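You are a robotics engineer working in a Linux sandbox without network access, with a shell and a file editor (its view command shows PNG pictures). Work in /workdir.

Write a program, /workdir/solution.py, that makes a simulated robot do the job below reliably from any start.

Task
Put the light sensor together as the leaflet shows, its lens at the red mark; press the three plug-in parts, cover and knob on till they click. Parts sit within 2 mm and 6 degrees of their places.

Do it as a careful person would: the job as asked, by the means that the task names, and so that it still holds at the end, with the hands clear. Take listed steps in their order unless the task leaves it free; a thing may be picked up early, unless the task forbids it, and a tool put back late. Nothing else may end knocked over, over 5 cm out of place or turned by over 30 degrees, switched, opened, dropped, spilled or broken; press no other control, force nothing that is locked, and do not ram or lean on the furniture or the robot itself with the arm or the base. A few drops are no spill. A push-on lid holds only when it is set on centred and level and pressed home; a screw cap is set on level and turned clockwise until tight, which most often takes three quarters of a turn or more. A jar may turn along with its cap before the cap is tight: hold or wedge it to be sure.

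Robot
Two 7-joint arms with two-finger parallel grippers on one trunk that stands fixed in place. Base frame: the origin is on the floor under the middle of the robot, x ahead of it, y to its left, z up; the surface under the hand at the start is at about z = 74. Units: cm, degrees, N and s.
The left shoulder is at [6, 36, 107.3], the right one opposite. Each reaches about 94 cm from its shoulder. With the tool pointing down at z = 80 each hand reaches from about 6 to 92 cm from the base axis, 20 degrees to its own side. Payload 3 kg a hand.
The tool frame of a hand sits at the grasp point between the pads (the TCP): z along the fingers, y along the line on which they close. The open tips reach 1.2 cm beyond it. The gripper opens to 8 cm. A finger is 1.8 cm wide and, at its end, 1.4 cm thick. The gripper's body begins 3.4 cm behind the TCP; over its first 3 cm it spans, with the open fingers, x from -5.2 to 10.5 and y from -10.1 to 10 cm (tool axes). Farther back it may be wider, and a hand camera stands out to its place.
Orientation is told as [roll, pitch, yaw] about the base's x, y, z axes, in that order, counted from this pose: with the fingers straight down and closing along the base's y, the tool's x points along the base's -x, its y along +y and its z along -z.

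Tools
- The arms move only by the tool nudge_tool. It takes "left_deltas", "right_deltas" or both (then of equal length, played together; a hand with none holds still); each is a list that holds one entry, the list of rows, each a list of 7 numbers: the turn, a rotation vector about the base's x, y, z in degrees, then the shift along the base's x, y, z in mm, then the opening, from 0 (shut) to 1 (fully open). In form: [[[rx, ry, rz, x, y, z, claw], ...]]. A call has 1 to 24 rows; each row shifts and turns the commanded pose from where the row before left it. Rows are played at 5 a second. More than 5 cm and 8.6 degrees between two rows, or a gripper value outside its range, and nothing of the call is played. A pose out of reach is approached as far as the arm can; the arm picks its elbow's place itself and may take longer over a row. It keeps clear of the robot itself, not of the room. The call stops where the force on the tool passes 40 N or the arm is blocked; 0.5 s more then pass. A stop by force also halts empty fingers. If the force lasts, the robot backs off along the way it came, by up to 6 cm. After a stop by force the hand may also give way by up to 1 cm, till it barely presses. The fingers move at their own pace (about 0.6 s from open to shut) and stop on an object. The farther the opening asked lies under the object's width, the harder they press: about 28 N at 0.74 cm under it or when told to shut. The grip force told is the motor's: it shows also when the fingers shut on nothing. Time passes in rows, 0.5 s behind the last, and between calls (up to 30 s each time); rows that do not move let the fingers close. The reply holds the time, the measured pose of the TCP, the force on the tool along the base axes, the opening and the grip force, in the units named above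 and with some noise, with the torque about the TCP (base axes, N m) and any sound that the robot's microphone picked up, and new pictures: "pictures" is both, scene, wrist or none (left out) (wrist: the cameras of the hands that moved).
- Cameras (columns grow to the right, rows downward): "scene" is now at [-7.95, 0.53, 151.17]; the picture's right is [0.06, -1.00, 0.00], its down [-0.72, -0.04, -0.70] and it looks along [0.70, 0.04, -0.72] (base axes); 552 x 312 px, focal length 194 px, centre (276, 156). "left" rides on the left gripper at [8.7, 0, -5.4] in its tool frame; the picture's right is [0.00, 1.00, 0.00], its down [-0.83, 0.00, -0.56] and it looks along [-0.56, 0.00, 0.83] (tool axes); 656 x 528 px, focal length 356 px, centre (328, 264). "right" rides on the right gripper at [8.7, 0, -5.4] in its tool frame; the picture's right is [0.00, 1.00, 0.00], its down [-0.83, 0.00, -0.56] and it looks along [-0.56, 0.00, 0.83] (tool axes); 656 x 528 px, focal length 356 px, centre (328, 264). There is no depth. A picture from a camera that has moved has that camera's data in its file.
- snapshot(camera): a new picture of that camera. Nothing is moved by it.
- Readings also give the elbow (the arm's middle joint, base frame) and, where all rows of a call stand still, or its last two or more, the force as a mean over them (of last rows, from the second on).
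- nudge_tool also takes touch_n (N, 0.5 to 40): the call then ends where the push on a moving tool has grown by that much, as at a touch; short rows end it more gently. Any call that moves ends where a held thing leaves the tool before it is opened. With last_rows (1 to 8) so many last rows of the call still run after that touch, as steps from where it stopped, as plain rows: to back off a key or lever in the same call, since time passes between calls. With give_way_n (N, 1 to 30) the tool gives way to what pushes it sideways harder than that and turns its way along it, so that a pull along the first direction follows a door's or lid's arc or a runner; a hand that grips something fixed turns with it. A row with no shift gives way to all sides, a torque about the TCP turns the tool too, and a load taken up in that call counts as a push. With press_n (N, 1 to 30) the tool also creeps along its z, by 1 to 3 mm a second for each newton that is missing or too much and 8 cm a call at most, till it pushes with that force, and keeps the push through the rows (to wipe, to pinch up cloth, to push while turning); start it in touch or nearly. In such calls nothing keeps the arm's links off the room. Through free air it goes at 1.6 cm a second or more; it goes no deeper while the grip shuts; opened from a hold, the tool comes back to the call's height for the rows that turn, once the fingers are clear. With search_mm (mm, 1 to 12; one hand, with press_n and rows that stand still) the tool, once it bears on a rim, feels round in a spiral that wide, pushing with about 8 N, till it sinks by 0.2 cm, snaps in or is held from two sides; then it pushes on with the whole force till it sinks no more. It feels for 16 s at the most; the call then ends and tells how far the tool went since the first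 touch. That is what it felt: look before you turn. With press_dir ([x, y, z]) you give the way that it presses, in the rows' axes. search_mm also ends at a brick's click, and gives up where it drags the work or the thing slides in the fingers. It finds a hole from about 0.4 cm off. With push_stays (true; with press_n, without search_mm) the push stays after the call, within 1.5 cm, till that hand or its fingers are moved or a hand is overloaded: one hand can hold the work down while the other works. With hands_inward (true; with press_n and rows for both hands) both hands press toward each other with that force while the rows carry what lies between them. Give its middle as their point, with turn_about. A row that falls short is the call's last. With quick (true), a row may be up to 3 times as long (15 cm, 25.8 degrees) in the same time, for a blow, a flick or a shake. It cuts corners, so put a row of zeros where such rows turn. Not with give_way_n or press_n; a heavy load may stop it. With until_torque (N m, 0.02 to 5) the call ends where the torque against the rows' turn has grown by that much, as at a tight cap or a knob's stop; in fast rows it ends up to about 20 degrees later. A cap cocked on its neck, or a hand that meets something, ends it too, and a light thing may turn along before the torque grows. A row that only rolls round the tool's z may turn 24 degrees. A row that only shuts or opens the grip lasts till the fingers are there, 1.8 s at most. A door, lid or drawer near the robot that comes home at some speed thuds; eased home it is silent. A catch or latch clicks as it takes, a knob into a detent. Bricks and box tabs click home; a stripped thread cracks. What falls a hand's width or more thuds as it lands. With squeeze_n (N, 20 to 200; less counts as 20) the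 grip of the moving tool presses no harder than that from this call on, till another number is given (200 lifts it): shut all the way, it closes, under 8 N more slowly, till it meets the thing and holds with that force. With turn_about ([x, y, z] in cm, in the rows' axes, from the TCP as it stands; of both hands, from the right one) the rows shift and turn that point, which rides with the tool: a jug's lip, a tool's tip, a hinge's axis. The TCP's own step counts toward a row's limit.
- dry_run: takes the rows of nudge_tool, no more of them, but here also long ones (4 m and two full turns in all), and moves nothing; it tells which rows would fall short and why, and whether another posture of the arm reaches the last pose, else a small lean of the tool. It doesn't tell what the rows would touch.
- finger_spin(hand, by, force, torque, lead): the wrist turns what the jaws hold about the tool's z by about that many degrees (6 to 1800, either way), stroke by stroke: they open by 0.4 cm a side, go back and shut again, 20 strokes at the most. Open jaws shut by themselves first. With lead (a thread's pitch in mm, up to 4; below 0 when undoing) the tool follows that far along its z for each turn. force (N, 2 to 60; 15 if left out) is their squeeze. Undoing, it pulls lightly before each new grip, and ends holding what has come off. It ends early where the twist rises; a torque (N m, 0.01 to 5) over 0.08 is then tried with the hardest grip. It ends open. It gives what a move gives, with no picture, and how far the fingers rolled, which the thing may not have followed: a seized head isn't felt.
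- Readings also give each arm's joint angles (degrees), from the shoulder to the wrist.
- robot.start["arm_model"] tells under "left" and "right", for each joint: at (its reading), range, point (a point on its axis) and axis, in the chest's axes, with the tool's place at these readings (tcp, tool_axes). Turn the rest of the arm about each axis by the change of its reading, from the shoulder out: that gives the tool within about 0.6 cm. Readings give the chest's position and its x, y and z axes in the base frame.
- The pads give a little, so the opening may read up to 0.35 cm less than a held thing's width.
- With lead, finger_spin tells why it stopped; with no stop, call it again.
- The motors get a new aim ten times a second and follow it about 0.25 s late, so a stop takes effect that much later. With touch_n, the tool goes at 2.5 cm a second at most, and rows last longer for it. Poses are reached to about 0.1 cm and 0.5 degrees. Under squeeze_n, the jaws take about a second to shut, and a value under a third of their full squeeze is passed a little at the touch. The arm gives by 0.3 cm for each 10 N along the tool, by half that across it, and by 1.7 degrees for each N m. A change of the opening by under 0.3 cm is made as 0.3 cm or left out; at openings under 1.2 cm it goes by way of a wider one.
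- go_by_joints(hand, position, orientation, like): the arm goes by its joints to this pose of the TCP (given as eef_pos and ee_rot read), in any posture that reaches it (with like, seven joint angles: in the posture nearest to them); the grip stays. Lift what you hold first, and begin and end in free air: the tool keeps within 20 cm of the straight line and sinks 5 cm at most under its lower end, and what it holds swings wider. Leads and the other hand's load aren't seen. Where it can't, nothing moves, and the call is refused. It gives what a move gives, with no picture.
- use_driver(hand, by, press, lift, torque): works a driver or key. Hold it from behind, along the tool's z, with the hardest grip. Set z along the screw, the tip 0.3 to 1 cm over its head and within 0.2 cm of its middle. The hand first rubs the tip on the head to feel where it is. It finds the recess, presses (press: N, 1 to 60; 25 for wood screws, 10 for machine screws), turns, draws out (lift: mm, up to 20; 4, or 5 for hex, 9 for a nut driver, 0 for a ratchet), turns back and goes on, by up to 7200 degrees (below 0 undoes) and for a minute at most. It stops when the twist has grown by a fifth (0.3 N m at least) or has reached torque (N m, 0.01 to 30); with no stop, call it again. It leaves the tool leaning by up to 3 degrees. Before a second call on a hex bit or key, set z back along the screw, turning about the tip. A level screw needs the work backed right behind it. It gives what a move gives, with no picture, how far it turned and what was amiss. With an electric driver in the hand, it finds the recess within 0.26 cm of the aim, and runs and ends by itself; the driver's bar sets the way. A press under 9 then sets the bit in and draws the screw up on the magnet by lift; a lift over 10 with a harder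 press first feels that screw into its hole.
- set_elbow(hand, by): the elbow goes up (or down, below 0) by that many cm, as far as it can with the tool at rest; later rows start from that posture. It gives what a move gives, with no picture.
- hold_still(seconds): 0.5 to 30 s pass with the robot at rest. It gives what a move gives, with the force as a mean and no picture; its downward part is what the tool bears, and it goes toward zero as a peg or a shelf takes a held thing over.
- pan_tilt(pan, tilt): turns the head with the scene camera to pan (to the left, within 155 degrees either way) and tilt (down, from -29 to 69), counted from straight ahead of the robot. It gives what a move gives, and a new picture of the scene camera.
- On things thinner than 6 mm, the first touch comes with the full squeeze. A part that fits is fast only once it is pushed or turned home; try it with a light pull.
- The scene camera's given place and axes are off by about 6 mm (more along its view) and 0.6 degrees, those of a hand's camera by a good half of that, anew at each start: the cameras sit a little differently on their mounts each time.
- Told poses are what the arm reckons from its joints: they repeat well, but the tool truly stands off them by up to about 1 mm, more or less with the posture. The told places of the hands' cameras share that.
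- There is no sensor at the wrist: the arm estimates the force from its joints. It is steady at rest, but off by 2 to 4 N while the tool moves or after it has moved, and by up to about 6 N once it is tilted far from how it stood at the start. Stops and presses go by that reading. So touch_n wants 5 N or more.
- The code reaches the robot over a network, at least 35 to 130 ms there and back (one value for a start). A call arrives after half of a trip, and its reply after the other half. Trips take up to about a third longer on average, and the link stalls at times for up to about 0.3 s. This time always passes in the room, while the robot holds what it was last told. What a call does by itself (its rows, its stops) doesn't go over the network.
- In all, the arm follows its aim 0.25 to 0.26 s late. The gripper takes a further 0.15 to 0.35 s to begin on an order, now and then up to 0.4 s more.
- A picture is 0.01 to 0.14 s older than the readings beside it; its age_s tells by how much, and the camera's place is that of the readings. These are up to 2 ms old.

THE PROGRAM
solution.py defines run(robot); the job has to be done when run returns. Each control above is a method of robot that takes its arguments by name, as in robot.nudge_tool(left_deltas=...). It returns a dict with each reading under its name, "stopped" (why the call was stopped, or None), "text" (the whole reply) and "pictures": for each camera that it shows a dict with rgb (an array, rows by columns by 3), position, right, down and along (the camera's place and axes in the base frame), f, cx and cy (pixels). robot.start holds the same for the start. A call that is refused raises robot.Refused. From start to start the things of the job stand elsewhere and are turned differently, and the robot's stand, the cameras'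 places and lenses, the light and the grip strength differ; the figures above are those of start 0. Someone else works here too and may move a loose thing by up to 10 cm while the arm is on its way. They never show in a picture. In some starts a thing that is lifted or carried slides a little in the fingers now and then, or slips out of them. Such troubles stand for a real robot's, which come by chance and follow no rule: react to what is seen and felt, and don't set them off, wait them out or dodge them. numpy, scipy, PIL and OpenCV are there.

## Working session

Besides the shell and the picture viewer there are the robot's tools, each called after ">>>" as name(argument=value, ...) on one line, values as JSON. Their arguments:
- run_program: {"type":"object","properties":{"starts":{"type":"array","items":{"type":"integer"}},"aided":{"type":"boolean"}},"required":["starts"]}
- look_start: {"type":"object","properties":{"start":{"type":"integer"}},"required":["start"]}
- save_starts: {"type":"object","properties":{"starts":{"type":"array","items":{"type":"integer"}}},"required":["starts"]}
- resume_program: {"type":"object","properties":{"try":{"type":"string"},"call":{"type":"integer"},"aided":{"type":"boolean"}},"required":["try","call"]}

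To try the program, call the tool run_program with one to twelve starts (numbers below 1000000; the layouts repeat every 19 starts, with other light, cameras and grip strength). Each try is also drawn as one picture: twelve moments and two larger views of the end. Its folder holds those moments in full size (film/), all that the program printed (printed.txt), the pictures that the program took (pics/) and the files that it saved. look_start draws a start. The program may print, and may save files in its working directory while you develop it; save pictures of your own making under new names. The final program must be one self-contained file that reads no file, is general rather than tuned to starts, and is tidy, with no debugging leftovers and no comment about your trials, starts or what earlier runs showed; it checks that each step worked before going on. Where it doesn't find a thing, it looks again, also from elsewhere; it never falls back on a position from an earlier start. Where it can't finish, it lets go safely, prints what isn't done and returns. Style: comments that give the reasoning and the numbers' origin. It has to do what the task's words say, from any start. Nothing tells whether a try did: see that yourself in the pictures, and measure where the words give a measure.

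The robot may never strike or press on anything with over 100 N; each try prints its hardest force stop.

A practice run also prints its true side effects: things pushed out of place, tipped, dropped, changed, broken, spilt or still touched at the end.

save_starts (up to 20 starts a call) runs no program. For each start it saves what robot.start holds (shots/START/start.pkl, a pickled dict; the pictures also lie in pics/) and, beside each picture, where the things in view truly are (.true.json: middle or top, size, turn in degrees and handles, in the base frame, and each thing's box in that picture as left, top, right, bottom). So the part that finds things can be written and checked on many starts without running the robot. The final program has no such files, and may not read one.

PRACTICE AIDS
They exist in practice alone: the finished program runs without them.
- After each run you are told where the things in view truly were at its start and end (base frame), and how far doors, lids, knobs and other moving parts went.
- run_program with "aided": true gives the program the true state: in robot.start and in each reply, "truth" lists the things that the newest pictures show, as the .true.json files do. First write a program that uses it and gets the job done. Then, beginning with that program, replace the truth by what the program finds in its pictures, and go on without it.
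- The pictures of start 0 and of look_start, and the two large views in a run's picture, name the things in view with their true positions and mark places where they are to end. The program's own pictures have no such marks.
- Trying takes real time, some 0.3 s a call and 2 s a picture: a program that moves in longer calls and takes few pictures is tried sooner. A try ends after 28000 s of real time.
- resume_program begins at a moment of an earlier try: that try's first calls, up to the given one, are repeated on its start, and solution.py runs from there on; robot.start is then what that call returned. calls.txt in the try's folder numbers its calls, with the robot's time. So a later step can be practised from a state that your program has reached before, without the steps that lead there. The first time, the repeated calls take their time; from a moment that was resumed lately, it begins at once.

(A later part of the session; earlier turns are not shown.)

```bash
cd /workdir; cat src/25_hand.py src/28_colour.py src/30_view.py
```

```text
# The hand in its tool's axes, from the task's figures and from pictures of it.
DOWN = np.diag([-1.0, 1.0, -1.0])  # the tool's axes at roll, pitch, yaw = 0
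CAMERA = pose((8.66, 0, -5.34), np.column_stack([Y, unit(np.array([-0.827, 0, -0.562])),
                                                 unit(np.array([-0.562, 0, 0.827]))]))
TIP, PAD_BACK, PAD_HALF = 1.2, -0.61, 0.88  # where a pad ends and begins along z; half its width


def finger_solids():
    """One finger, with y counted outward from its pad's face."""
    def piece(levels, stuff):
        return Solid([(s * half, y, z) for z, half, inner, outer in levels for s in SIGNS for y in (inner, outer)], stuff)
    return [piece([(TIP, 0.6, 0, 1.4), (0.97, PAD_HALF, 0, 1.45), (PAD_BACK, PAD_HALF, 0, 1.45)], "dark"),
            piece([(PAD_BACK, 0.93, 0.8, 1.55), (-1.7, 1.0, 1.4, 2.25), (-3.4, 1.05, 1.4, 2.6)], "grey")]


FINGER = Shape(finger_solids(), 0.2)
PALM = Shape([box(2.1, 10.3, (-12, -3.4), "grey"), box((-5.25, -2), 1.8, (-9, -4.5), "dark"),
              box((-7.5, 0), 7.5, (-16, -10.5), "grey"), rod(Z, (0, 0, 0), [(4.5, -20), (4.5, -10)], "grey", 12),
              box((2, 7), 0.6, (-10, -6.5), "dark"), box((7, 10.5), 1.4, (-8, -4.3), "dark")], 3)
# The lines on a finger that its own camera sees sharply, each from one end to the other.
FINGER_LINES = np.array([[(0.93, 0.15, -0.576), (0.93, 0.85, -0.576)], [(0.93, 0.94, -0.576), (0.893, 0.956, 0.97)],
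                         [(0.893, 0.15, 0.97), (0.893, 1.45, 0.97)], [(0.93, 1.433, -0.576), (0.893, 1.449, 0.97)],
                         [(-0.85, 0.1, -0.576), (-0.85, 0.82, -0.576)], [(0.93, 0.82, -0.576), (-0.85, 0.82, -0.576)]])


def finger_poses(opening):
    return [pose(Y * opening / 2), pose(-Y * opening / 2, turn(Z, 180))]


def told_tool(reading, hand):
    axes = Rotation.from_euler("xyz", reading[hand + "_ee_rot"], degrees=True).as_matrix()
    return pose(reading[hand + "_eef_pos"], axes @ DOWN)


# --------------------------------------------------------------------------
# Colours. A pixel is told by log(red / green), log(blue / green) and the log of
# its brightest channel, all relative to the kit board in the same picture, so
# that neither the light nor a camera's cast matters.
# --------------------------------------------------------------------------

COLOURS = [  # stuff, the share of its pixels in this cluster, the three figures' means, and their spread
    ("tray", 0.85, (0.00, -0.01, 0.06), (0.022, 0.033, 0.18)),
    ("tray", 0.15, (-0.03, 0.06, -0.45), (0.030, 0.045, 0.20)),
    ("table", 0.9, (-0.25, 0.22, 0.03), (0.029, 0.031, 0.20)),
    ("table", 0.1, (-0.27, 0.27, -0.45), (0.035, 0.040, 0.20)),
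    ("grey", 0.9, (-0.07, 0.13, -0.13), (0.025, 0.037, 0.23)),
    ("grey", 0.1, (-0.10, 0.20, -0.64), (0.035, 0.045, 0.19)),
    ("metal", 1.0, (-0.05, 0.15, -0.11), (0.033, 0.050, 0.24)),
    ("white", 1.0, (-0.04, 0.08, 0.18), (0.023, 0.039, 0.29)),
    ("dark", 0.7, (-0.10, 0.21, -0.72), (0.043, 0.051, 0.20)),
    ("dark", 0.3, (-0.20, 0.30, -1.03), (0.122, 0.067, 0.15)),
    ("slate", 1.0, (-0.09, 0.20, -0.58), (0.035, 0.050, 0.24)),
    ("hole", 1.0, (-0.27, 0.32, -0.88), (0.116, 0.148, 0.28)),
    ("red", 0.5, (0.79, 0.20, -0.22), (0.097, 0.041, 0.17)),
    ("red", 0.3, (0.56, 0.11, 0.03), (0.141, 0.034, 0.18)),
    ("red", 0.2, (0.38, 0.13, -0.50), (0.120, 0.050, 0.25)),
    ("orange", 0.6, (0.43, -0.41, 0.14), (0.033, 0.077, 0.19)),
    ("orange", 0.4, (0.33, -0.12, -0.34), (0.076, 0.097, 0.30)),
    ("yellow", 0.8, (0.09, -0.78, 0.16), (0.022, 0.106, 0.16)),
    ("yellow", 0.2, (0.06, -0.41, -0.13), (0.030, 0.123, 0.38)),
    ("green", 0.7, (-0.55, -0.31, -0.04), (0.055, 0.042, 0.18)),
    ("green", 0.3, (-0.38, -0.13, -0.49), (0.130, 0.087, 0.25)),
    ("board", 0.7, (-0.54, -0.12, -0.42), (0.123, 0.042, 0.18)),
    ("board", 0.2, (-0.17, 0.01, 0.06), (0.072, 0.041, 0.31)),
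    ("board", 0.2, (-0.45, 0.02, -0.78), (0.103, 0.068, 0.17)),
    ("blue", 0.7, (-0.39, 0.40, -0.08), (0.044, 0.042, 0.17)),
    ("blue", 0.2, (-0.27, 0.30, -0.18), (0.063, 0.055, 0.34)),
    ("blue", 0.1, (-0.48, 0.47, -0.39), (0.051, 0.045, 0.25)),
]
STUFFS = list(dict.fromkeys(row[0] for row in COLOURS)) + ["print"]
# Stuffs that colour alone doesn't part; one of a group is no evidence against another.
ALIKE = [{"grey", "metal", "white"}, {"dark", "hole", "slate"}, {"slate", "grey", "metal"}, {"green", "board"}]
KIN = np.array([[a == b or b == "print" or any({a, b} <= group for group in ALIKE) for b in STUFFS] + [False]
                for a in STUFFS])
COLOUR_LOW, COLOUR_STEP, COLOUR_COUNT = np.array([-1.2, -1.4, -2.0]), np.array([0.02, 0.02, 0.1]), (120, 105, 29)


def colour_evidence():
    """For each stuff and each cell of colour: from -1 (surely another stuff) to 1 (surely this)."""
    cells = COLOUR_LOW + COLOUR_STEP * (np.indices(COLOUR_COUNT).reshape(3, -1).T + 0.5)
    likely = dict.fromkeys(STUFFS[:-1], 0)
    for name, share, mean, spread in COLOURS:  # Student's t, whose long tails allow for glare and shade
        likely[name] += share * (1 + (((cells - mean) / spread) ** 2).sum(1) / 8) ** -5.5 / np.prod(spread)
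    rows = []
    for name, own in likely.items():
        rivals = [key for key, kin in zip(likely, KIN[STUFFS.index(name)]) if not kin and key != "hole"]
        other = np.max([likely[key] for key in rivals], 0) + 0.5
        rows.append((own - other) / (own + other))
    return np.array(rows, np.float32)


def colour_cells(image, white):
    logs = np.log(image / white + np.float32(0.02))
    figures = np.stack([logs[..., 0] - logs[..., 1], logs[..., 2] - logs[..., 1], logs.max(-1)], -1)
    cells = ((figures - COLOUR_LOW) / COLOUR_STEP).astype(np.int32)
    return np.ravel_multi_index(np.moveaxis(cells, -1, 0), COLOUR_COUNT, mode="clip").astype(np.int32)


EVIDENCE = colour_evidence()


# --------------------------------------------------------------------------
# Pictures, and fitting the edges of shapes to them
# --------------------------------------------------------------------------

class View:
    """A picture and its camera's pose (x right, y down, z along)."""

    def __init__(self, reading, source, mount=np.eye(4)):
        picture = reading["pictures"][source]
        self.source, self.focal = source, picture["f"]
        self.centre = np.array([picture["cx"], picture["cy"]]) - 0.5
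        axes = np.column_stack([picture["right"], picture["down"], picture["along"]])
        self.told = pose(picture["position"], Rotation.from_matrix(axes).as_matrix())
        self.mount, self.slack = mount, np.zeros(6)
        self.image = cv2.GaussianBlur(picture["rgb"].astype(np.float32), (0, 0), 0.6)
        self.size = np.array(self.image.shape[1::-1])
        self.tools = {hand: told_tool(reading, hand) for hand in HANDS}
        self.openings = {hand: reading[hand + "_grip_width"] for hand in HANDS}

    @property
    def camera(self):
        """The told pose, put right for how the camera sits on its mount and for the arm's own error."""
        return self.told @ self.mount @ from_twist(self.slack)

    @property
    def tool(self):
        """Where the hand that carries this camera truly was."""
        return self.camera @ inverse(CAMERA @ self.mount)

    def pixels(self, local):
        return local[..., :2] / np.maximum(local[..., 2:], 0.1) * self.focal + self.centre

    def project(self, points):
        return self.pixels(apply(inverse(self.camera), points))

    def inside(self, pixels, border=0):
        return ((pixels >= border) & (pixels <= self.size - 1 - border)).all(-1)

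    def read(self, layer, pixels):
        pixels = np.clip(np.rint(pixels).astype(int), 0, self.size - 1)
        return layer[pixels[..., 1], pixels[..., 0]]

    def draw(self, bodies):
        """What the given (shape, pose) pairs would cover: 1 / depth, and the stuff's index in STUFFS."""
        nearness, stuff = np.zeros(self.size[::-1], np.float32), np.full(self.size[::-1], -1, np.int8)
        for shape, place in bodies:
            local = inverse(self.camera) @ place
            eye = inverse(local)[:3, 3]
            for solid in shape.solids:
                for face, plane in zip(solid.faces, solid.planes):
                    height = plane[:3] @ eye + plane[3]
                    if height > 0.02:
                        slope = -(local[:3, :3] @ plane[:3]) / height
                        self._draw_face(apply(local, face), slope, nearness, stuff, STUFFS.index(solid.stuff))
        return nearness, stuff

    def _draw_face(self, rim, slope, nearness, stuff, index):
        ahead = rim[:, 2] - 1
        if ahead.min() < 0:  # cut off what lies less than 1 cm before the camera
            kept = []
            for a, b, da, db in zip(rim, np.roll(rim, -1, 0), ahead, np.roll(ahead, -1)):
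                kept += [a] * int(da >= 0) + ([a + (b - a) * da / (da - db)] if da * db < 0 else [])
            if len(kept) < 3:
                return
            rim = np.array(kept)
        rim = self.pixels(rim)
        (u0, v0), (u1, v1) = np.maximum(rim.min(0), 0).astype(int), np.minimum(rim.max(0) + 2, self.size).astype(int)
        if u1 > u0 and v1 > v0:
            mask = np.zeros((v1 - v0, u1 - u0), np.uint8)
            cv2.fillConvexPoly(mask, np.rint((rim - (u0, v0)) * 16).astype(np.int32), 1, shift=4)
            near = (slope[0] * (np.arange(u0, u1) - self.centre[0]) / self.focal + slope[2]).astype(np.float32) \
                + (slope[1] * (np.arange(v0, v1) - self.centre[1]) / self.focal).astype(np.float32)[:, None]
            mask = (mask > 0) & (near > nearness[v0:v1, u0:u1])
            nearness[v0:v1, u0:u1][mask], stuff[v0:v1, u0:u1][mask] = near[mask], index

    def scenery(self, bodies):
        """The depth beyond which the bodies and the hands hide things, and the stuff that is seen there."""
        hands = []
        for hand, tool in self.tools.items():
            own = hand == self.source
            hands += [(FINGER, (self.tool if own else tool) @ finger) for finger in finger_poses(self.openings[hand])]
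            hands += [] if own else [(PALM, tool)]
        # Both are grown by a few pixels, the hands by more since their shapes are rougher.
        hands = cv2.dilate(self.draw(hands)[0], np.ones((7, 7), np.uint8))
        nearness, stuff = self.draw(bodies)
        stuff[hands > nearness] = STUFFS.index("print")
        return 1 / (np.maximum(hands, cv2.dilate(nearness, np.ones((3, 3), np.uint8))) + 1e-4), stuff

    def blinds(self, bodies):
        return self.scenery(bodies)[0]

    def balance(self, bodies, white):
        """Sorts the pixels by colour, against the kit board where enough of it shows, else against `white`."""
        board = self.scenery(bodies)[1] == STUFFS.index("tray")
        self.white = np.median(self.image[board], 0) if board.mean() > 0.08 or white is None else white
        self.cells = colour_cells(self.image, self.white)

    def finger_edges(self):
        """The lines on this camera's own fingers, as `edges` gives them."""
        starts, runs = FINGER_LINES[:, 0], FINGER_LINES[:, 1] - FINGER_LINES[:, 0]
        points = np.vstack([starts + t * runs for t in np.linspace(0.12, 0.88, 6)]) + Y * self.openings[self.source] / 2
        ways, local = np.tile(unit(runs), (6, 1)), inverse(CAMERA @ self.mount)
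        points, ways = (np.vstack([a, a * (1, -1, 1)]) for a in (points, ways))
        return apply(local, points), ways @ local[:3, :3].T, np.ones(len(points), bool)

    def edges(self, shape, place, blinds):
        """The shape's edges that show, in the camera's axes: points, their ways, and which are outlines."""
        local = inverse(self.camera) @ place
        eye = inverse(local)[:3, 3]
        ray, (one, two) = unit(eye - shape.edge_points), shape.edge_normals
        facing_one, facing_two = (one * ray).sum(1), (two * ray).sum(1)
        outline = (facing_one > 0) != (facing_two > 0)
        shown = np.flatnonzero(outline | ((facing_one > 0.12) & (facing_two > 0.12) & shape.edge_sharp))
        points = apply(local, shape.edge_points[shown])
        pixels = self.pixels(points)
        shown = shown[(points[:, 2] > 2) & self.inside(pixels, 6) & (points[:, 2] < self.read(blinds, pixels) + 0.35)]
        shown = shown[~shape.hides(shape.edge_points[shown], eye)]
        # A rounded edge shows further in than the sharp corner would.
        corner, outward = one[shown] + two[shown], unit(np.cross(shape.edge_ways[shown], ray[shown]))
        outward *= np.sign((outward * corner).sum(1))[:, None]
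        inset = shape.edge_rounding[shown] * (np.where(outline[shown, None], outward, unit(corner)) - corner)
        return apply(local, shape.edge_points[shown] + inset), shape.edge_ways[shown] @ local[:3, :3].T, outline[shown]

    def support(self, points, ways, blinds):
        """For each set of edge points: how many lie on an edge of the picture, less a share for those that show."""
        pixels = self.pixels(points)
        across = unit(self.pixels(points + 0.01 * ways) - pixels)[..., ::-1] * (1, -1)
        ahead, behind = (cv2.remap(self.image, (pixels + s * 1.2 * across).astype(np.float32), None, cv2.INTER_LINEAR) for s in SIGNS)
        step = ((ahead - behind) ** 2).sum(-1) / (1 + (ahead + behind).mean(-1) / 60)  # in shade all steps are smaller
        shown = self.inside(pixels, 6) & (points[..., 2] < self.read(blinds, pixels) + 0.35)
        return ((step / (step + 40) - 0.3) * shown).sum(-1)

    def pull(self, points, ways, outline, reach):
        """How the picture's edges pull on those of a shape, from about `reach` pixels away.

        Gives the normal equations (matrix, vector) for a twist of the shape in the camera's axes,
        and the share of its outline that lies on an edge."""
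        if len(points) < 4:
            return np.zeros((6, 6)), np.zeros(6), np.zeros(2)
        pixels = self.pixels(points)
        along = unit(self.pixels(points + 0.01 * ways) - pixels)
        across = along[:, ::-1] * (1, -1)
        steps = np.arange(-int(2.5 * reach + 2), int(2.5 * reach + 2) + 0.01, 0.5)
        profile = 0
        for aside in (-1.5, 0, 1.5):
            grid = (pixels[:, None] + steps[:, None] * across[:, None] + aside * along[:, None]).astype(np.float32)
            profile = profile + cv2.remap(self.image, grid, None, cv2.INTER_CUBIC, borderMode=cv2.BORDER_REPLICATE) / 3
        slope = np.linalg.norm(profile[:, 2:] - profile[:, :-2], axis=2)
        before, here, after = slope[:, :-2], slope[:, 1:-1], slope[:, 2:]
        peak = (here >= before) & (here > after)
        offsets = steps[2:-2] + peak * 0.25 * (before - after) / (before - 2 * here + after - 1e-6)
        # Each peak votes by its strength (capped, so that a strong edge nearby doesn't win) and nearness.
        votes = peak * np.minimum(here, 25) ** 2 * np.exp(-offsets ** 2 / (2 * reach ** 2))
        total = votes.sum(1)
        miss = (votes * offsets).sum(1) / (total + 1e-9)
        found = total / (total + 25) / (1 + (miss / reach) ** 2)
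        weight = found * np.where(outline, 1, 0.5) * EDGE_WEIGHT
        shift = np.column_stack([across, -(across * points[:, :2]).sum(1) / points[:, 2]]) * self.focal / points[:, 2:]
        rows = np.hstack([shift, np.cross(points, shift)])
        return rows.T @ (rows * weight[:, None]), rows.T @ (weight * miss), np.array([found[outline].sum(), outline.sum()])


# An edge point is good to about 0.3 pixels, but some 20 neighbours along an edge err alike.
EDGE_WEIGHT = 0.5


def firmness(cm, degrees, axes=np.eye(3)):
    """The weights of a twist that is expected to stay within about these bounds along and about `axes`."""
    both = np.kron(np.eye(2), axes)
    return both / np.r_[np.broadcast_to(cm, 3), np.radians(np.broadcast_to(degrees, 3))] ** 2 @ both.T


# The task gives the cameras' error on their mounts and the arms' (up to 1 mm, changing with posture).
MOUNT_FIRMNESS, SLACK_FIRMNESS = firmness(0.35, 0.4), firmness(0.05, 0.06)


def adjust(shapes, places, firm, views, blinds, reaches, mounts=False, slack=False):
    """Moves shapes (and, if asked, the cameras) till their edges lie on the pictures'.

    `firm` holds each shape near its given place (see firmness; None: it stays there). Gives the
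    new places and, for each shape, the share of its outline that was found."""
    given, places = list(places), list(places)
    sources = sorted({view.source for view in views}) if mounts else []
    blocks = ([("shape", i) for i, f in enumerate(firm) if f is not None] + [("mount", s) for s in sources]
              + [("slack", k) for k in range(len(views)) if slack])
    at = {block: slice(6 * n, 6 * n + 6) for n, block in enumerate(blocks)}
    pivots = [pose(shape.middle) for shape in shapes]
    for reach in reaches:
        matrix, state = np.zeros((6 * len(blocks),) * 2), np.zeros(6 * len(blocks))
        for (kind, key), span in at.items():
            if kind == "shape":
                matrix[span, span] = firm[key]
                state[span] = to_twist(inverse(given[key] @ pivots[key]) @ places[key] @ pivots[key])
            elif kind == "mount":
                matrix[span, span] = MOUNT_FIRMNESS
                state[span] = to_twist(next(view.mount for view in views if view.source == key))
            else:
                matrix[span, span], state[span] = SLACK_FIRMNESS, views[key].slack
        vector, found = -matrix @ state, np.zeros((len(shapes), 2))
        for (k, view), (i, shape) in itertools.product(enumerate(views), enumerate(shapes)):
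            pulls, push, share = view.pull(*view.edges(shape, places[i], blinds[k]), reach)
            found[i] += share
            chain = np.zeros((6, len(vector)))
            for block, effect in ((("shape", i), adjoint(inverse(view.camera) @ places[i] @ pivots[i])),
                                  (("mount", view.source), -np.eye(6)), (("slack", k), -np.eye(6))):
                if block in at:
                    chain[:, at[block]] = effect
            matrix += chain.T @ pulls @ chain
            vector += chain.T @ push
        for view in views if mounts else []:  # the fingers tie a camera to its own tool
            pulls, push, _ = view.pull(*view.finger_edges(), 2 * reach - 0.5)
            span = at["mount", view.source]
            matrix[span, span] += pulls
            vector[span] -= push
        step = np.linalg.solve(matrix, vector)
        for (kind, key), span in at.items():
            if kind == "shape":
                places[key] = places[key] @ pivots[key] @ from_twist(step[span]) @ inverse(pivots[key])
            elif kind == "mount":
                for view in views:
                    if view.source == key:
                        view.mount = view.mount @ from_twist(step[span])
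            else:
                views[key].slack = views[key].slack + step[span]
    return places, found[:, 0] / (found[:, 1] + 1)


def warmth_plan(views, height, xs, ys):
    """A level map (rows: xs) of how warm the colour is, from -0.5 (the table) to 0.5 (card and paper)."""
    grid = np.stack([*np.meshgrid(xs, ys, indexing="ij"), np.full((len(xs), len(ys)), height)], -1)
    layers = []
    for view in views:
        local = apply(inverse(view.camera), grid)
        pixels = view.pixels(local)
        seen = view.inside(pixels) & (local[..., 2] > 2) & (local[..., 2] < view.read(view.blinds([]), pixels) + 0.5)
        colour = view.read(view.image, pixels) + 5
        layers.append(np.ma.array(np.log(colour[..., 0] / colour[..., 2]), mask=~seen))
    plan = np.ma.median(np.ma.stack(layers), axis=0).filled(np.nan)
    low, high = np.nanpercentile(plan, [25, 90])
    return np.nan_to_num(np.clip((plan - low) / (high - low), 0, 1) - 0.5).astype(np.float32)


def find_rim(views, height, xs, ys, yaws, beyond):
    """Where an outline is warmest inside and coolest outside: (score up to 1, pose).

    `beyond(x, y)` tells how far a point lies outside the outline; the bands compared are 1.5 cm wide."""
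    cell, margin = 0.5, 60
    xs, ys = (np.arange(low - margin * cell, high + margin * cell, cell) for low, high in (xs, ys))
    plan, span = warmth_plan(views, height, xs, ys), np.arange(-margin, margin + 1) * cell
    offsets, best = np.stack(np.meshgrid(span, span, indexing="ij"), -1), (-1, None)
    for yaw in yaws:
        outside = beyond(*np.moveaxis(offsets @ turn(Z, yaw)[:2, :2], -1, 0))
        inner, outer = (np.abs(outside - band) < 0.75 for band in (-0.75, 0.75))
        score = cv2.matchTemplate(plan, (inner / inner.sum() - outer / outer.sum()).astype(np.float32), cv2.TM_CCORR)
        i, j = np.unravel_index(score.argmax(), score.shape)
        if score[i, j] > best[0]:
            best = (score[i, j], pose((xs[i + margin], ys[j + margin], height), turn(Z, yaw)))
    return best


def find_tray(views):
    return find_rim(views, TABLE_HEIGHT + TRAY_THICKNESS, (35, 100), (-40, 40), range(-90, 90, 2),
                    lambda x, y: np.maximum(np.abs(x) - TRAY_HALF[0], np.abs(y) - TRAY_HALF[1]))


def find_leaflet(views, tray):
    """Its foot, behind the kit board; only the lowest 4 cm count, since higher up it leaves the table."""
    x, y, z = tray[:3, 3]
    score, foot = find_rim(views, z - TRAY_THICKNESS, (x + 12, x + 35), (y - 25, y + 25), range(-30, 31),
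                           lambda x, y: np.where(x < 4, np.maximum(-x, np.abs(y) - LEAFLET_HALF), 9))
    blinds = [view.blinds([(SHAPES["tray"], tray)]) for view in views]
    firm = firmness((1, 0.1, 0.02), (0.1, 0.1, 2))
    return score, adjust([LEAFLET_FOOT], [foot], [firm], views, blinds, (6, 6, 4, 3, 2, 1.5, 1))[0][0]
```

```bash
cd /workdir; cat src/32_find.py
```

```text
# --------------------------------------------------------------------------
# Finding a part: colour says roughly how it lies, edges say exactly
# --------------------------------------------------------------------------

# In this order the telling colours come first, and the dark parts are sought in what is left.
MAIN_STUFF = {"board": "board", "cover": "blue", "lens panel": "red", "relay": "orange", "plug": "green",
              "fuse": "yellow", "socket panel": "slate", "knob": "dark"}
SIDES = spread_directions(200).astype(np.float32)
CUBE_TURNS = Rotation.create_group("O").as_matrix()
# Every way that a part may lie, about 17 degrees apart.
ALL_TURNS = np.array([turn(Z, yaw) @ tool_axes(up, X + 0.1 * Y).T for yaw in range(0, 360, 15)
                      for up in np.vstack([np.eye(3), -np.eye(3), spread_directions(110)])])
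FLAT_TURNS = ALL_TURNS[np.abs(ALL_TURNS[:, 2]).max(1) > 0.9999]


class Fit(NamedTuple):
    place: np.ndarray
    gain: float     # cm2 of the right colour less those of the wrong one, summed over the views
    seen: float     # cm2 in sight, summed likewise
    outline: float  # the share of the outline that lies on edges

    @property
    def colour(self):
        return self.gain / (self.seen + 1e-3)

    def merit(self):
        return self.gain * (0.3 + self.outline)

    def sure(self):
        return self.colour > 0.4 and self.outline > 0.6

    def likely(self):
        """Right fits lie well above these shares, and wrong ones have under 0.4 of their outline."""
        return self.gain > 0.3 and self.colour > 0.15 and self.outline > 0.42


def ground(tray, points):
    """The height of the kit board, or beside it of the table, under the points."""
    beside = (np.abs((points - tray[:3, 3]) @ tray[:3, :2]) > TRAY_HALF).any(-1)
    return tray[2, 3] - TRAY_THICKNESS * beside


@functools.cache
def looks(name):
    """The middle of a part's main stuff, points on the part from there, their stuff, and for each
    of SIDES those that show and how large."""
    shape = SHAPES[name]
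    points, normals, areas, stuffs = shape.surface(np.sqrt(shape.surface(0.3)[2].sum() / 420))
    cover = np.array([areas * np.maximum(normals @ side, 0) * ~shape.hides(points + 0.01 * normals, 100 * side)
                      for side in SIDES], np.float32)
    shown = np.argsort(-cover, axis=1)[:, :int(np.percentile((cover > 0).sum(1), 90))]
    main = np.vstack([solid.corners for solid in shape.solids if solid.stuff == MAIN_STUFF[name]])
    pivot = (main.min(0) + main.max(0)) / 2
    return (pivot, (points - pivot).astype(np.float32), np.array([STUFFS.index(s) for s in shape.stuffs])[stuffs],
            shown, np.take_along_axis(cover, shown, 1))


class Search:
    """Looks for one part in some views, among other bodies whose places are known."""

    def __init__(self, name, views, bodies, tray):
        self.shape, self.main, self.tray = SHAPES[name], STUFFS.index(MAIN_STUFF[name]), tray
        self.pivot, self.points, self.stuffs, self.shown, self.cover = looks(name)
        self.twins, self.bodies = np.array(TWINS[name]), bodies
        self.sights = self.all_sights = [(view, *view.scenery(bodies)) for view in views]

    def score(self, middles, axes):
        """For each pose the area that speaks for it less that against it, and the area in sight (cm2)."""
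        gain, seen = np.zeros((2, len(middles)))
        for view, blinds, known in self.sights:
            to_camera = inverse(view.camera)
            local, centres = (to_camera[:3, :3] @ axes).astype(np.float32), apply(to_camera, middles).astype(np.float32)
            side = (-(centres[:, None] @ local)[:, 0] @ SIDES.T).argmax(1)
            shown = self.shown[side]
            x, y, z = (local @ self.points[shown].transpose(0, 2, 1) + centres[..., None]).transpose(1, 0, 2)
            scale = np.float32(view.focal) / np.maximum(z, 0.1)
            u, v = ((a * scale + np.float32(c + 0.5)).astype(np.int32) for a, c in zip((x, y), view.centre))
            inside = (u > 0) & (u < view.size[0]) & (v > 0) & (v < view.size[1])
            at, stuffs = (v * int(view.size[0]) + u) * inside, self.stuffs[shown]
            area = self.cover[side] * (inside & (z < blinds.take(at) + 0.4))
            evidence = EVIDENCE.take(stuffs * EVIDENCE.shape[1] + view.cells.take(at))
            # A colour that something else explains already is little reason for this part to be there.
            evidence[(evidence > 0) & KIN[stuffs, known.take(at)]] *= 0.2
            gain += (area * evidence).sum(1)
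            seen += area.sum(1)
        # What would be sunk in the board or the table is out of sight, and has to count against a pose here.
        points = self.points[::5] @ axes.transpose(0, 2, 1) + middles[:, None]
        sunk = np.clip((ground(self.tray, points) - points[..., 2] - 0.05) / 0.15, 0, 1).mean(1)
        return gain - 4 * sunk * self.cover.sum(1).mean() * len(self.sights), seen

    def distinct(self, axes, gains, count, degrees):
        """Indices of the best orientations, none of them within so many degrees of a better one."""
        free, chosen = np.ones(len(axes), bool), []
        while len(chosen) < count and free.any():
            chosen.append(np.where(free, gains, -np.inf).argmax())
            traces = axes.reshape(-1, 9) @ (axes[chosen[-1]] @ self.twins).reshape(-1, 9).T
            free &= traces.max(1) < 1 + 2 * np.cos(np.radians(degrees))
        return chosen

    def climb(self, middles, axes, spread, keep, rounds=9, level=False):
        """Random search from each start, narrowing as it goes; gives the `keep` best different poses.

        With `level` the part only slides and turns on the ground."""
        chance, tries = np.random.default_rng(0), 36
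        for step in range(rounds):
            scale = spread * 0.12 ** (step / (rounds - 1))
            shifts = chance.normal(size=(len(middles), tries, 3)) * scale
            spins = chance.normal(size=(len(middles), tries, 3)) * min(0.25, scale / (0.7 * self.shape.radius))
            shifts[:, 0] = spins[:, 0] = 0
            if level:
                shifts[..., 2] = spins[..., :2] = 0
            tried = Rotation.from_rotvec(spins.reshape(-1, 3)).as_matrix() @ np.repeat(axes, tries, 0)
            gain = self.score((middles[:, None] + shifts).reshape(-1, 3), tried)[0].reshape(-1, tries)
            elite = np.argsort(-gain, axis=1)[:, :4, None]
            middles = middles + np.take_along_axis(shifts, elite, 1).mean(1)
            axes = Rotation.from_rotvec(np.take_along_axis(spins, elite, 1).mean(1)).as_matrix() @ axes
            best = self.distinct(axes, np.sort(gain)[:, -4:].mean(1), max(keep, int(0.75 * len(middles))), 12)
            middles, axes = middles[best], axes[best]
        return [pose(m - a @ self.pivot, a) for m, a in zip(middles[:keep], axes[:keep])]

    def spots(self, relief, count):
        """The likeliest places of the part's middle: on top of what is known, where most views see its main colour."""
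        cell = 0.4
        grid = np.meshgrid(np.arange(-26, 22, cell), np.arange(-35, 35, cell), np.arange(0.25, 3, 0.5), indexing="ij")
        points, votes, voters = np.stack(grid, -1) + self.tray[:3, 3] * (1, 1, 0), 0, 1.5
        points[..., 2] += relief.under(points)
        for view, blinds, known in self.all_sights:
            local = apply(inverse(view.camera), points)
            pixels = view.pixels(local)
            seen = view.inside(pixels) & (local[..., 2] > 3) & (local[..., 2] < view.read(blinds, pixels) + 0.5)
            there = (EVIDENCE[self.main].take(view.cells) > 0) & ~KIN[self.main].take(known)
            votes, voters = votes + seen * view.read(there, pixels), voters + seen
        size = self.shape.radius / 3
        votes = (votes / voters) ** 3 * (points[..., 2] < self.tray[2, 3] + 6)
        heaps = gaussian_filter(votes, (size / cell, size / cell, size / 0.7), mode="constant")
        found, least = [], max(0.001, 0.2 * heaps.max())
        while len(found) < count and heaps.max() > least:
            spot = peak = points[np.unravel_index(heaps.argmax(), heaps.shape)]
            for _ in range(4):  # on to the middle of the votes that one such part could cover
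                near = np.linalg.norm((points - spot)[..., :2], axis=-1) < self.shape.radius
                spot = np.average(points[near], 0, votes[near] + 1e-9)
            heaps[near | (np.linalg.norm((points - peak)[..., :2], axis=-1) < self.shape.radius)] = 0
            found.append(spot)
        return found

    def focus(self, spot, count=5):
        """From here on only the nearest views that show the spot are used."""
        def rank(sight):
            view, blinds, _ = sight
            local = apply(inverse(view.camera), spot + self.shape.radius / 2 * np.vstack([np.eye(3), -X, -Y]))
            pixels = view.pixels(local)
            shows = view.inside(pixels) & (local[:, 2] > 2) & (local[:, 2] < view.read(blinds, pixels) + 0.5)
            return shows.mean() / np.linalg.norm(local[0])
        self.sights = [sight for sight in sorted(self.all_sights, key=rank, reverse=True)[:count] if rank(sight) > 0]

    def settle(self, place, firm=firmness(0.5, 20), reaches=(3, 2, 1.5, 1, 1, 0.7, 0.7)):
        """Fits the edges from a rough pose."""
        views, blinds = [s[0] for s in self.sights], [s[1] for s in self.sights]
        (place,), (outline,) = adjust([self.shape], [place], [firm], views, blinds, reaches)
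        (gain,), (seen,) = self.score(apply(place, [self.pivot]), place[None, :3, :3])
        return Fit(place, gain, seen, outline)

    def around(self, spot):
        """The fits near a spot, best first, with nothing known of how the part is turned."""
        self.focus(spot, 4)
        floors, spread = ground(self.tray, spot + self.shape.radius / 2 * np.array([X, Y, -X, -Y])), 0.2 + 0.15 * self.shape.radius
        roughs = []
        # Most parts lie flat on the ground; the others lean on something, and may lie higher.
        for turns, floor, level in ((FLAT_TURNS, floors.max(), True), (ALL_TURNS, floors.mean(), False)):
            middles = np.tile(spot, (len(turns), 1))
            middles[:, 2] = np.maximum(floor - (turns[:, 2] @ self.points.T).min(1), 0 if level else spot[2] - 0.6)
            best = self.distinct(turns, self.score(middles, turns)[0], 20, 30)
            roughs.append(self.climb(middles[best], turns[best], spread, 3, level=level))
        self.focus(spot, 7)
        fits = [self.settle(rough) for rough in roughs[0]] + [self.polish(roughs[1][0], 0.35)]
        return self.look_alikes(max(fits, key=Fit.merit).place)

    def polish(self, place, spread):
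        """The fit that colour and edges lead to from a pose that is off by about `spread` cm."""
        return self.settle(self.climb(apply(place, [self.pivot]), place[None, :3, :3], spread, 1, 12)[0])

    def look_alikes(self, place):
        """These parts are nearly boxes, so what fits next best is a quarter or a half turn away."""
        middles, axes = np.tile(apply(place, self.pivot), (24, 1)), place[:3, :3] @ CUBE_TURNS
        best = self.distinct(axes, self.score(middles, axes)[0], 10, 45)
        fits = [self.settle(rough) for rough in [place] + self.climb(middles[best], axes[best], 0.2, 4, 6)]
        best = self.distinct(np.array([fit.place[:3, :3] for fit in fits]), [fit.merit() for fit in fits], 4, 45)
        return [fits[i] for i in best]


def laid_flat(name, place, tray):
    """The pose made level and set on the ground if it is nearly so, which is surer than any fit; else None."""
    k = np.abs(place[2, :3]).argmax()
    up = place[:3, k] * np.sign(place[2, k])
    middle = apply(place, SHAPES[name].middle)
    level = turned_about(place, middle, Rotation.align_vectors([Z], [up])[0].as_matrix())
    corners = apply(level, SHAPES[name].corners)
    drop = (corners[:, 2] - ground(tray, corners)).min()
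    return shifted(level, -Z * drop) if up[2] > np.cos(np.radians(4)) and abs(drop) < 0.15 else None
```

```bash
cd /workdir; cat src/40_arms.py src/42_relief.py src/44_grasps.py
```

```text
# --------------------------------------------------------------------------
# The arms' geometry
# --------------------------------------------------------------------------

SPARE = 8  # degrees that a planned posture keeps from each limit, for the straight moves that follow it


class Arm:
    """Forward and inverse kinematics from robot.start["arm_model"], for many poses at once."""

    def __init__(self, start, hand):
        model = start["arm_model"][hand]
        chest = pose(start["chest position"], np.array(start["chest axes"]).T)
        self.at = np.array(model["at"])
        self.points = apply(chest, model["point"])
        self.axes = unit(np.array(model["axis"]) @ chest[:3, :3].T)
        self.crosses = np.array([np.cross(np.eye(3), axis) for axis in self.axes])
        self.tool = chest @ pose(model["tcp"], Rotation.from_matrix(np.array(model["tool_axes"]).T).as_matrix())
        # The elbow stays a little bent, and joint 6 where the hand's camera is clear of the forearm.
        self.low, self.high = np.array(model["range"]).T + np.array([[1], [-1]])
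        self.low[3], self.low[5] = 33, 0
        # Elbow up and the wrist straight: the middle of the postures that suit a table.
        self.easy = np.array([15, 30, 0, 100, 0, 70, -45.0])
        self.leeway = np.array([90, 90, 60, 110, 130, 85, 170.0])

    def forward(self, joints):
        """The tool's poses, and a point on each joint's axis with the axis."""
        angles = np.radians(np.atleast_2d(joints) - self.at)[:, :, None, None]
        turns = np.eye(3) + np.sin(angles) * self.crosses + (1 - np.cos(angles)) * (self.crosses @ self.crosses)
        axes, shift = np.tile(np.eye(3), (len(turns), 1, 1)), np.zeros((len(turns), 3))
        points, ways = [], []
        for j in range(7):
            points.append(axes @ self.points[j] + shift)
            ways.append(axes @ self.axes[j])
            axes = axes @ turns[:, j]
            shift = points[-1] - axes @ self.points[j]
        tools = np.tile(np.eye(4), (len(turns), 1, 1))
        tools[:, :3, :3], tools[:, :3, 3] = axes @ self.tool[:3, :3], axes @ self.tool[:3, 3] + shift
        return tools, np.stack(points, 1), np.stack(ways, 1)

    def solve(self, tools, joints, rounds=36, ease=0.25, spare=SPARE):
        """Damped least squares from the given joints; the spare joint drifts toward the easy posture."""
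        joints, low, high = np.array(joints, float), self.low + spare, self.high - spare
        for step in range(rounds):
            now, points, ways = self.forward(joints)
            spin = Rotation.from_matrix(tools[:, :3, :3] @ now[:, :3, :3].transpose(0, 2, 1)).as_rotvec()
            error = np.hstack([(tools[:, :3, 3] - now[:, :3, 3]) / 30, spin])  # 30 cm count as a radian
            jacobian = np.concatenate([np.cross(ways, now[:, None, :3, 3] - points) / 30, ways], 2).transpose(0, 2, 1)
            free = np.ones_like(joints)
            drift = -ease * (step < rounds - 8) * self._strain(joints, 3)
            for _ in range(2):  # a joint that would run into its limit is left out of the second try
                held = jacobian * free[:, None]
                rest = error - (held @ drift[..., None])[..., 0]
                pull = np.linalg.solve(held @ held.transpose(0, 2, 1) + 4e-4 * np.eye(6), rest[..., None])
                change = free * drift + (held.transpose(0, 2, 1) @ pull)[..., 0]
                free = free * ~(((joints <= low) & (change < 0)) | ((joints >= high) & (change > 0)))
            change *= np.minimum(1, 0.4 / (np.abs(change).max(1, keepdims=True) + 1e-9))
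            joints = np.clip(joints + np.degrees(change), low, high)
        return joints, np.linalg.norm(error, axis=1) < 0.003

    def trace(self, joints, tools):
        """The postures that the arm goes through on following the poses with the least motion, or None."""
        passed = [joints]
        for tool in tools:
            (joints,), (reached,) = self.solve(tool[None], [joints], 5, 0, 0)
            if not reached or np.abs(joints - passed[-1]).max() > 45:
                return None
            passed.append(joints)
        return np.array(passed[1:])

    def swing(self, start, goal):
        """How far the tool turns about the vertical while the joints go evenly from one posture to another."""
        axes = self.forward(np.linspace(start, goal, 30))[0][:, :3, :3]
        return Rotation.from_matrix(axes[1:] @ axes[:-1].transpose(0, 2, 1)).as_rotvec(degrees=True)[:, 2].sum()

    def _strain(self, joints, power):
        return ((joints - self.easy) / self.leeway) ** power

    def room(self, joints):
        return np.minimum(joints - self.low, self.high - joints)

    def postures(self, tools, now=None):
        """A few postures for each tool pose, one after the other, and their costs (infinite: out of reach)."""
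        seeds = [self.easy + [0, 0, 0, 0, wrist, 0, roll] for wrist, roll in ((0, -100), (0, 100), (80, -60), (80, 90))]
        seeds = np.array(seeds + ([] if now is None else [now]))
        joints, reached = self.solve(np.repeat(tools, len(seeds), 0), np.tile(seeds, (len(tools), 1)))
        cost = self._strain(joints, 4).sum(1) + (np.maximum(0, 1 - (self.room(joints) - SPARE) / 15) ** 2).sum(1)
        if now is not None:
            cost += np.abs(joints - now).max(1) / 300
        return joints, np.where(reached, cost, np.inf)

    def balls(self, joints):
        """Balls that wrap the arm from the shoulder to the flange: centres and radii."""
        tools, points, _ = self.forward(joints)
        shoulder, elbow, wrist = points[:, 1], points[:, 3], points[:, 5]
        centres = [shoulder + t * (elbow - shoulder) for t in (0, 0.33, 0.67, 1)]
        centres += [elbow + t * (wrist - elbow) for t in (0.25, 0.5, 0.75, 1)]
        centres += [tools[:, :3, 3] - back * tools[:, :3, 2] for back in (23, 15)]
        return np.stack(centres, 1), np.array([11, 9, 10, 11, 9, 8, 10, 10, 6.5, 6.5])


# --------------------------------------------------------------------------
# Room for the hands. They always come from above, so a map of heights will do.
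# --------------------------------------------------------------------------

class Relief:
    """How high the bodies stand over a square of the table, `half` cm each way from `middle`."""

    def __init__(self, bodies, table, middle, half, cell):
        self.corner, self.cell, self.count = np.array(middle[:2]) - half, cell, int(2 * half / cell)
        self.heights, self.maps = np.full((self.count, self.count), table, np.float32), {}
        for shape, place in bodies:
            for solid in shape.solids:
                for face, normal in zip(solid.faces, solid.planes[:, :3] @ place[:3, :3].T):
                    if normal[2] > 0.01:
                        self._draw_face(apply(place, face), normal)

    def _draw_face(self, rim, normal):
        cells = (rim[:, :2] - self.corner) / self.cell
        (i0, j0), (i1, j1) = np.clip([cells.min(0), cells.max(0) + 2], 0, self.count).astype(int)
        if i1 > i0 and j1 > j0:
            mask = np.zeros((i1 - i0, j1 - j0), np.uint8)
            cv2.fillConvexPoly(mask, np.rint((cells - (i0, j0))[:, ::-1] * 16).astype(np.int32), 1, shift=4)
            along = normal[0] * (np.arange(i0, i1)[:, None] - cells[0, 0]) + normal[1] * (np.arange(j0, j1) - cells[0, 1])
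            heights = np.minimum(rim[0, 2] - along * self.cell / normal[2], rim[:, 2].max())
            self.heights[i0:i1, j0:j1] = np.maximum(self.heights[i0:i1, j0:j1], heights * mask)

    def under(self, points, margin=0.0):
        """The greatest height within `margin` of each point."""
        if margin not in self.maps:
            size = 2 * int(round(margin / self.cell)) + 1
            self.maps[margin] = cv2.dilate(self.heights, cv2.getStructuringElement(cv2.MORPH_ELLIPSE, (size, size)))
        i, j = (np.clip(((points[..., k] - np.float32(self.corner[k])) / self.cell + 0.5).astype(np.int32),
                        0, self.count - 1) for k in (0, 1))
        return self.maps[margin].take(i * self.count + j)

    def lift(self, points, margin):
        """How far each set of points has to rise to be clear (below 0: how far it may sink)."""
        return (self.under(points, margin) - points[..., 2]).max(-1)


def skin(shape, spacing):
    """Points all over a shape, its corners first."""
    return np.vstack([shape.corners, shape.edge_points, shape.surface(spacing)[0]]).astype(np.float32)


def carried(poses, points):
    """The same points, or a set of its own, for each of many poses."""
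    poses = poses.astype(np.float32)
    return points @ poses[:, :3, :3].transpose(0, 2, 1) + poses[:, None, :3, 3]


# The room that a finger passes through on its way in along the tool's z, with y counted from the pad's face.
PAD_THICKNESS = 1.45
SWEEP = Shape([box(PAD_HALF, (0, PAD_THICKNESS), (PAD_BACK, TIP), "dark"),
               Solid([(s * half, y, z) for z, half, outer in ((PAD_BACK, 0.93, 1.55), (-1.7, 1.0, 2.25), (-3.4, 1.05, 2.6))
                      for s in SIGNS for y in (0, outer)], "grey")], 0.25)
SWEEP_SKIN, PALM_SKIN = skin(SWEEP, 0.45), skin(Shape(PALM.solids, 1.5), 2.2)


def finger_points(widths, gaps, points=SWEEP_SKIN):
    """For each width, points of the room that both fingers need to open from it by the gap on each side."""
    points = np.tile(points, (len(widths), 1, 1))
    points[..., 1] += np.c_[widths] / 2 + np.reshape(gaps, (-1, 1)) * np.minimum(points[..., 1] / PAD_THICKNESS, 1)
    return np.hstack([points, points * np.float32([1, -1, 1])])


def finger_distance(points, widths, gaps):
    """How far the nearest of each set of points (in the tool's axes) lies from that room."""
    folded = points.copy()
    folded[..., 1] = np.abs(points[..., 1]) - np.c_[widths] / 2
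    folded[..., 1] -= np.clip(folded[..., 1] - PAD_THICKNESS / 2, 0, np.reshape(gaps, (-1, 1)))
    folded = folded.reshape(-1, 3).T
    distances = [(s.planes[:, :3].astype(np.float32) @ folded + s.planes[:, 3:].astype(np.float32)).max(0) for s in SWEEP.solids]
    return np.minimum(*distances).reshape(points.shape[:2]).min(1)


# --------------------------------------------------------------------------
# Grasps. A clamp is a pair of opposite faces; a grasp is a pose of the tool
# on it, in the part's own axes.
# --------------------------------------------------------------------------

def flats(middle, half, closings):
    """The clamps of a box: their axes (y across the two faces) and their half sizes along these."""
    turns = [tool_axes(Z if name != "z" else X, np.eye(3)["xyz".index(name)]) for name in closings]
    return [(pose(middle, axes), np.abs(axes.T) @ half) for axes in turns]


def rounds(middle, axis, radius, half_length, step):
    """The clamps of a cylinder. It touches along a line, which counts as 0.6 cm wide so that it lies well on the pad."""
    return [(pose(middle, turn(axis, angle) @ tool_axes(axis, X)), np.array([0.3, radius, half_length]))
            for angle in range(0, 180, step)]


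def plug_in_clamps(name):
    body, foot = (solid.corners.max(0) for solid in SHAPES[name].solids[:2])
    return (flats((0, 0, (body[2] + foot[2]) / 2), body - Z * (body[2] + foot[2]) / 2, "xy")
            + flats((0, 0, 0.36), foot - Z * 0.36, "xy") + flats((0, 0, body[2] / 2), (*foot[:2] - 0.05, body[2] / 2), "z"))


PLATE_CLAMPS = flats((0, 0, 1.8), (1.94, 0.148, 1.66), "xy") + flats((0, 0, 1.73), (1.9, 0.12, 1.73), "z")
CLAMPS = {
    "board": flats((0, 0, 1.26), (0.7, 0.7, 1.1), "xy") + flats((0, 0, 0.08), (2.2, 4.3, 0.08), "x"),
    **{name: plug_in_clamps(name) for name in SOCKETS},
    "lens panel": PLATE_CLAMPS + rounds(BOSS + 0.43 * Y, Y, 1.11, 0.28, 15),
    "socket panel": PLATE_CLAMPS + rounds(BOSS - 0.95 * Y, Y, 0.61, 0.5, 30) + flats(BOSS - 0.65 * Y, (0.4, 0.8, 0.4), "y"),
    "cover": flats((0, 0, 1.335), (2.6, 5.5, 1.335), "x") + [flats((s * 2.3, 0, 1.335), (0.3, 5.5, 1.335), "z")[0] for s in SIGNS],
    "knob": rounds((0, 0, 0.6), Z, 0.81, 0.6, 15) + flats((0, 0, 0.655), (0.55, 0.55, 0.655), "z"),
}
# `way` numbers the tool's orientations; `gap` is how far each finger opens beyond the width;
# `twin` says which of TWINS the part is seated as; `short` how far the hand has to stop short of its aim;
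# `vague` that the part may sit anyhow between the fingers.
GRASP = np.dtype([("tool", float, (4, 4)), ("clamp", float, (4, 4)), ("half", float, 3), ("width", float), ("way", int),
                  ("gap", float), ("twin", int), ("short", float), ("vague", bool), ("cost", float)])
# The part of a pad that is trusted to hold, in cells of 0.1 cm.
PAD = np.array([(x, 0, z) for x in np.arange(-0.75, 0.8, 0.1) for z in np.arange(TIP - 0.1, PAD_BACK + 0.08, -0.1)], np.float32)


def backed(tools, distances):
    """Tool poses drawn back along their own z."""
    tools = tools.copy()
    tools[..., :3, 3] -= tools[..., :3, 2] * np.asarray(distances)[..., None]
    return tools


def grip_cost(name, grasps):
    """Low for a wide patch of pad on the faces, near the part's middle; infinite for too small a patch."""
    local = carried(np.linalg.inv(grasps["clamp"]) @ grasps["tool"], PAD)[..., ::2]
    cover = np.clip((grasps["half"][:, None, ::2] - np.abs(local)) / 0.1 + 0.5, 0, 1).prod(-1)
    area = cover.sum(1) * 0.01 + 1e-6
    patch = carried(grasps["tool"], (cover @ PAD * 0.01 / area[:, None])[:, None].astype(np.float32))[:, 0]
    lever = np.linalg.norm(patch - SHAPES[name].middle, axis=1)
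    return np.where(area > 0.1, 0.2 / area + 0.02 * lever ** 2, np.inf), patch


def grasps_on(name, clamps):
    """Each clamp from every side, 15 degrees apart, at several depths and offsets, where the part itself leaves room."""
    shape, found = SHAPES[name], []
    points = np.vstack([shape.corners, shape.surface(max(0.2, shape.radius / 14))[0]]).astype(np.float32)
    for way, ((clamp, half), angle) in enumerate(itertools.product(clamps, range(0, 360, 15))):
        axes = turn(Y, angle)
        wide, _, deep = np.abs(axes.T) @ half
        places = [(aside, 0, depth - deep - TIP) for aside in np.linspace(-1, 1, 17) * (wide + 0.55)
                  for depth in (0.45, 0.55, 0.65, 0.8, 1.0, 1.3, 1.65) if depth < 2 * deep + 0.5]
        grasps = np.zeros(len(places), GRASP)
        grasps["tool"] = clamp @ pose(axes=axes)
        grasps["tool"][:, :3, 3] += np.array(places) @ grasps["tool"][0, :3, :3].T
        grasps["clamp"], grasps["half"], grasps["width"], grasps["way"] = clamp, half, 2 * half[1], 2 * way
        local = apply(inverse(clamp @ pose(axes=axes)), points)
        beside = local[np.abs(local[:, 1]) > half[1] + 0.04]
        x, z = (beside[:, k] - np.array(places)[:, k:k + 1] for k in (0, 2))
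        free = ~((np.abs(x) < PAD_HALF + 0.08) & (z < TIP + 0.04)).any(1)
        found.append(grasps[free & (local[:, 2].min() - np.array(places)[:, 2] > -3.1)])
    grasps = np.concatenate(found)
    grasps["cost"] = grip_cost(name, grasps)[0]
    return grasps[np.isfinite(grasps["cost"])]


@functools.cache
def all_grasps(name):
    return grasps_on(name, CLAMPS[name])


def pinches(name, place):
    """Grasps across the middle of a lying part at any angle to its faces; it turns as the fingers close."""
    clamps = []
    for yaw in range(0, 180, 10):
        axes = turn(Z, yaw)
        corners = apply(place, SHAPES[name].corners) @ axes
        low, high = corners.min(0), corners.max(0)
        if high[1] - low[1] < 7:
            clamps.append((inverse(place) @ pose(axes @ (low + high) / 2, axes), np.r_[0.8, (high - low)[1:] / 2]))
    grasps = grasps_on(name, clamps)
    grasps["way"], grasps["vague"] = grasps["way"] + 2 * 24 * len(CLAMPS[name]), True
    return grasps[np.abs((np.linalg.inv(grasps["clamp"]) @ grasps["tool"] @ (0, 0, TIP / 2, 1))[:, 0]) < 0.45]


def either_way_round(grasps):
    """The fingers fit the same with the camera on the other side."""
    other = grasps.copy()
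    other["tool"], other["way"] = other["tool"] @ pose(axes=turn(Z, 180)), other["way"] + 1
    return np.concatenate([grasps, other])


def cheapest(grasps, count):
    """The best so many for each way of the tool, best first."""
    grasps = grasps[np.isfinite(grasps["cost"])]
    grasps = grasps[np.argsort(grasps["cost"], kind="stable")]
    order = np.argsort(grasps["way"], kind="stable")
    ways = grasps["way"][order]
    return grasps[np.sort(order[np.arange(len(ways)) - np.searchsorted(ways, ways) < count])]
```

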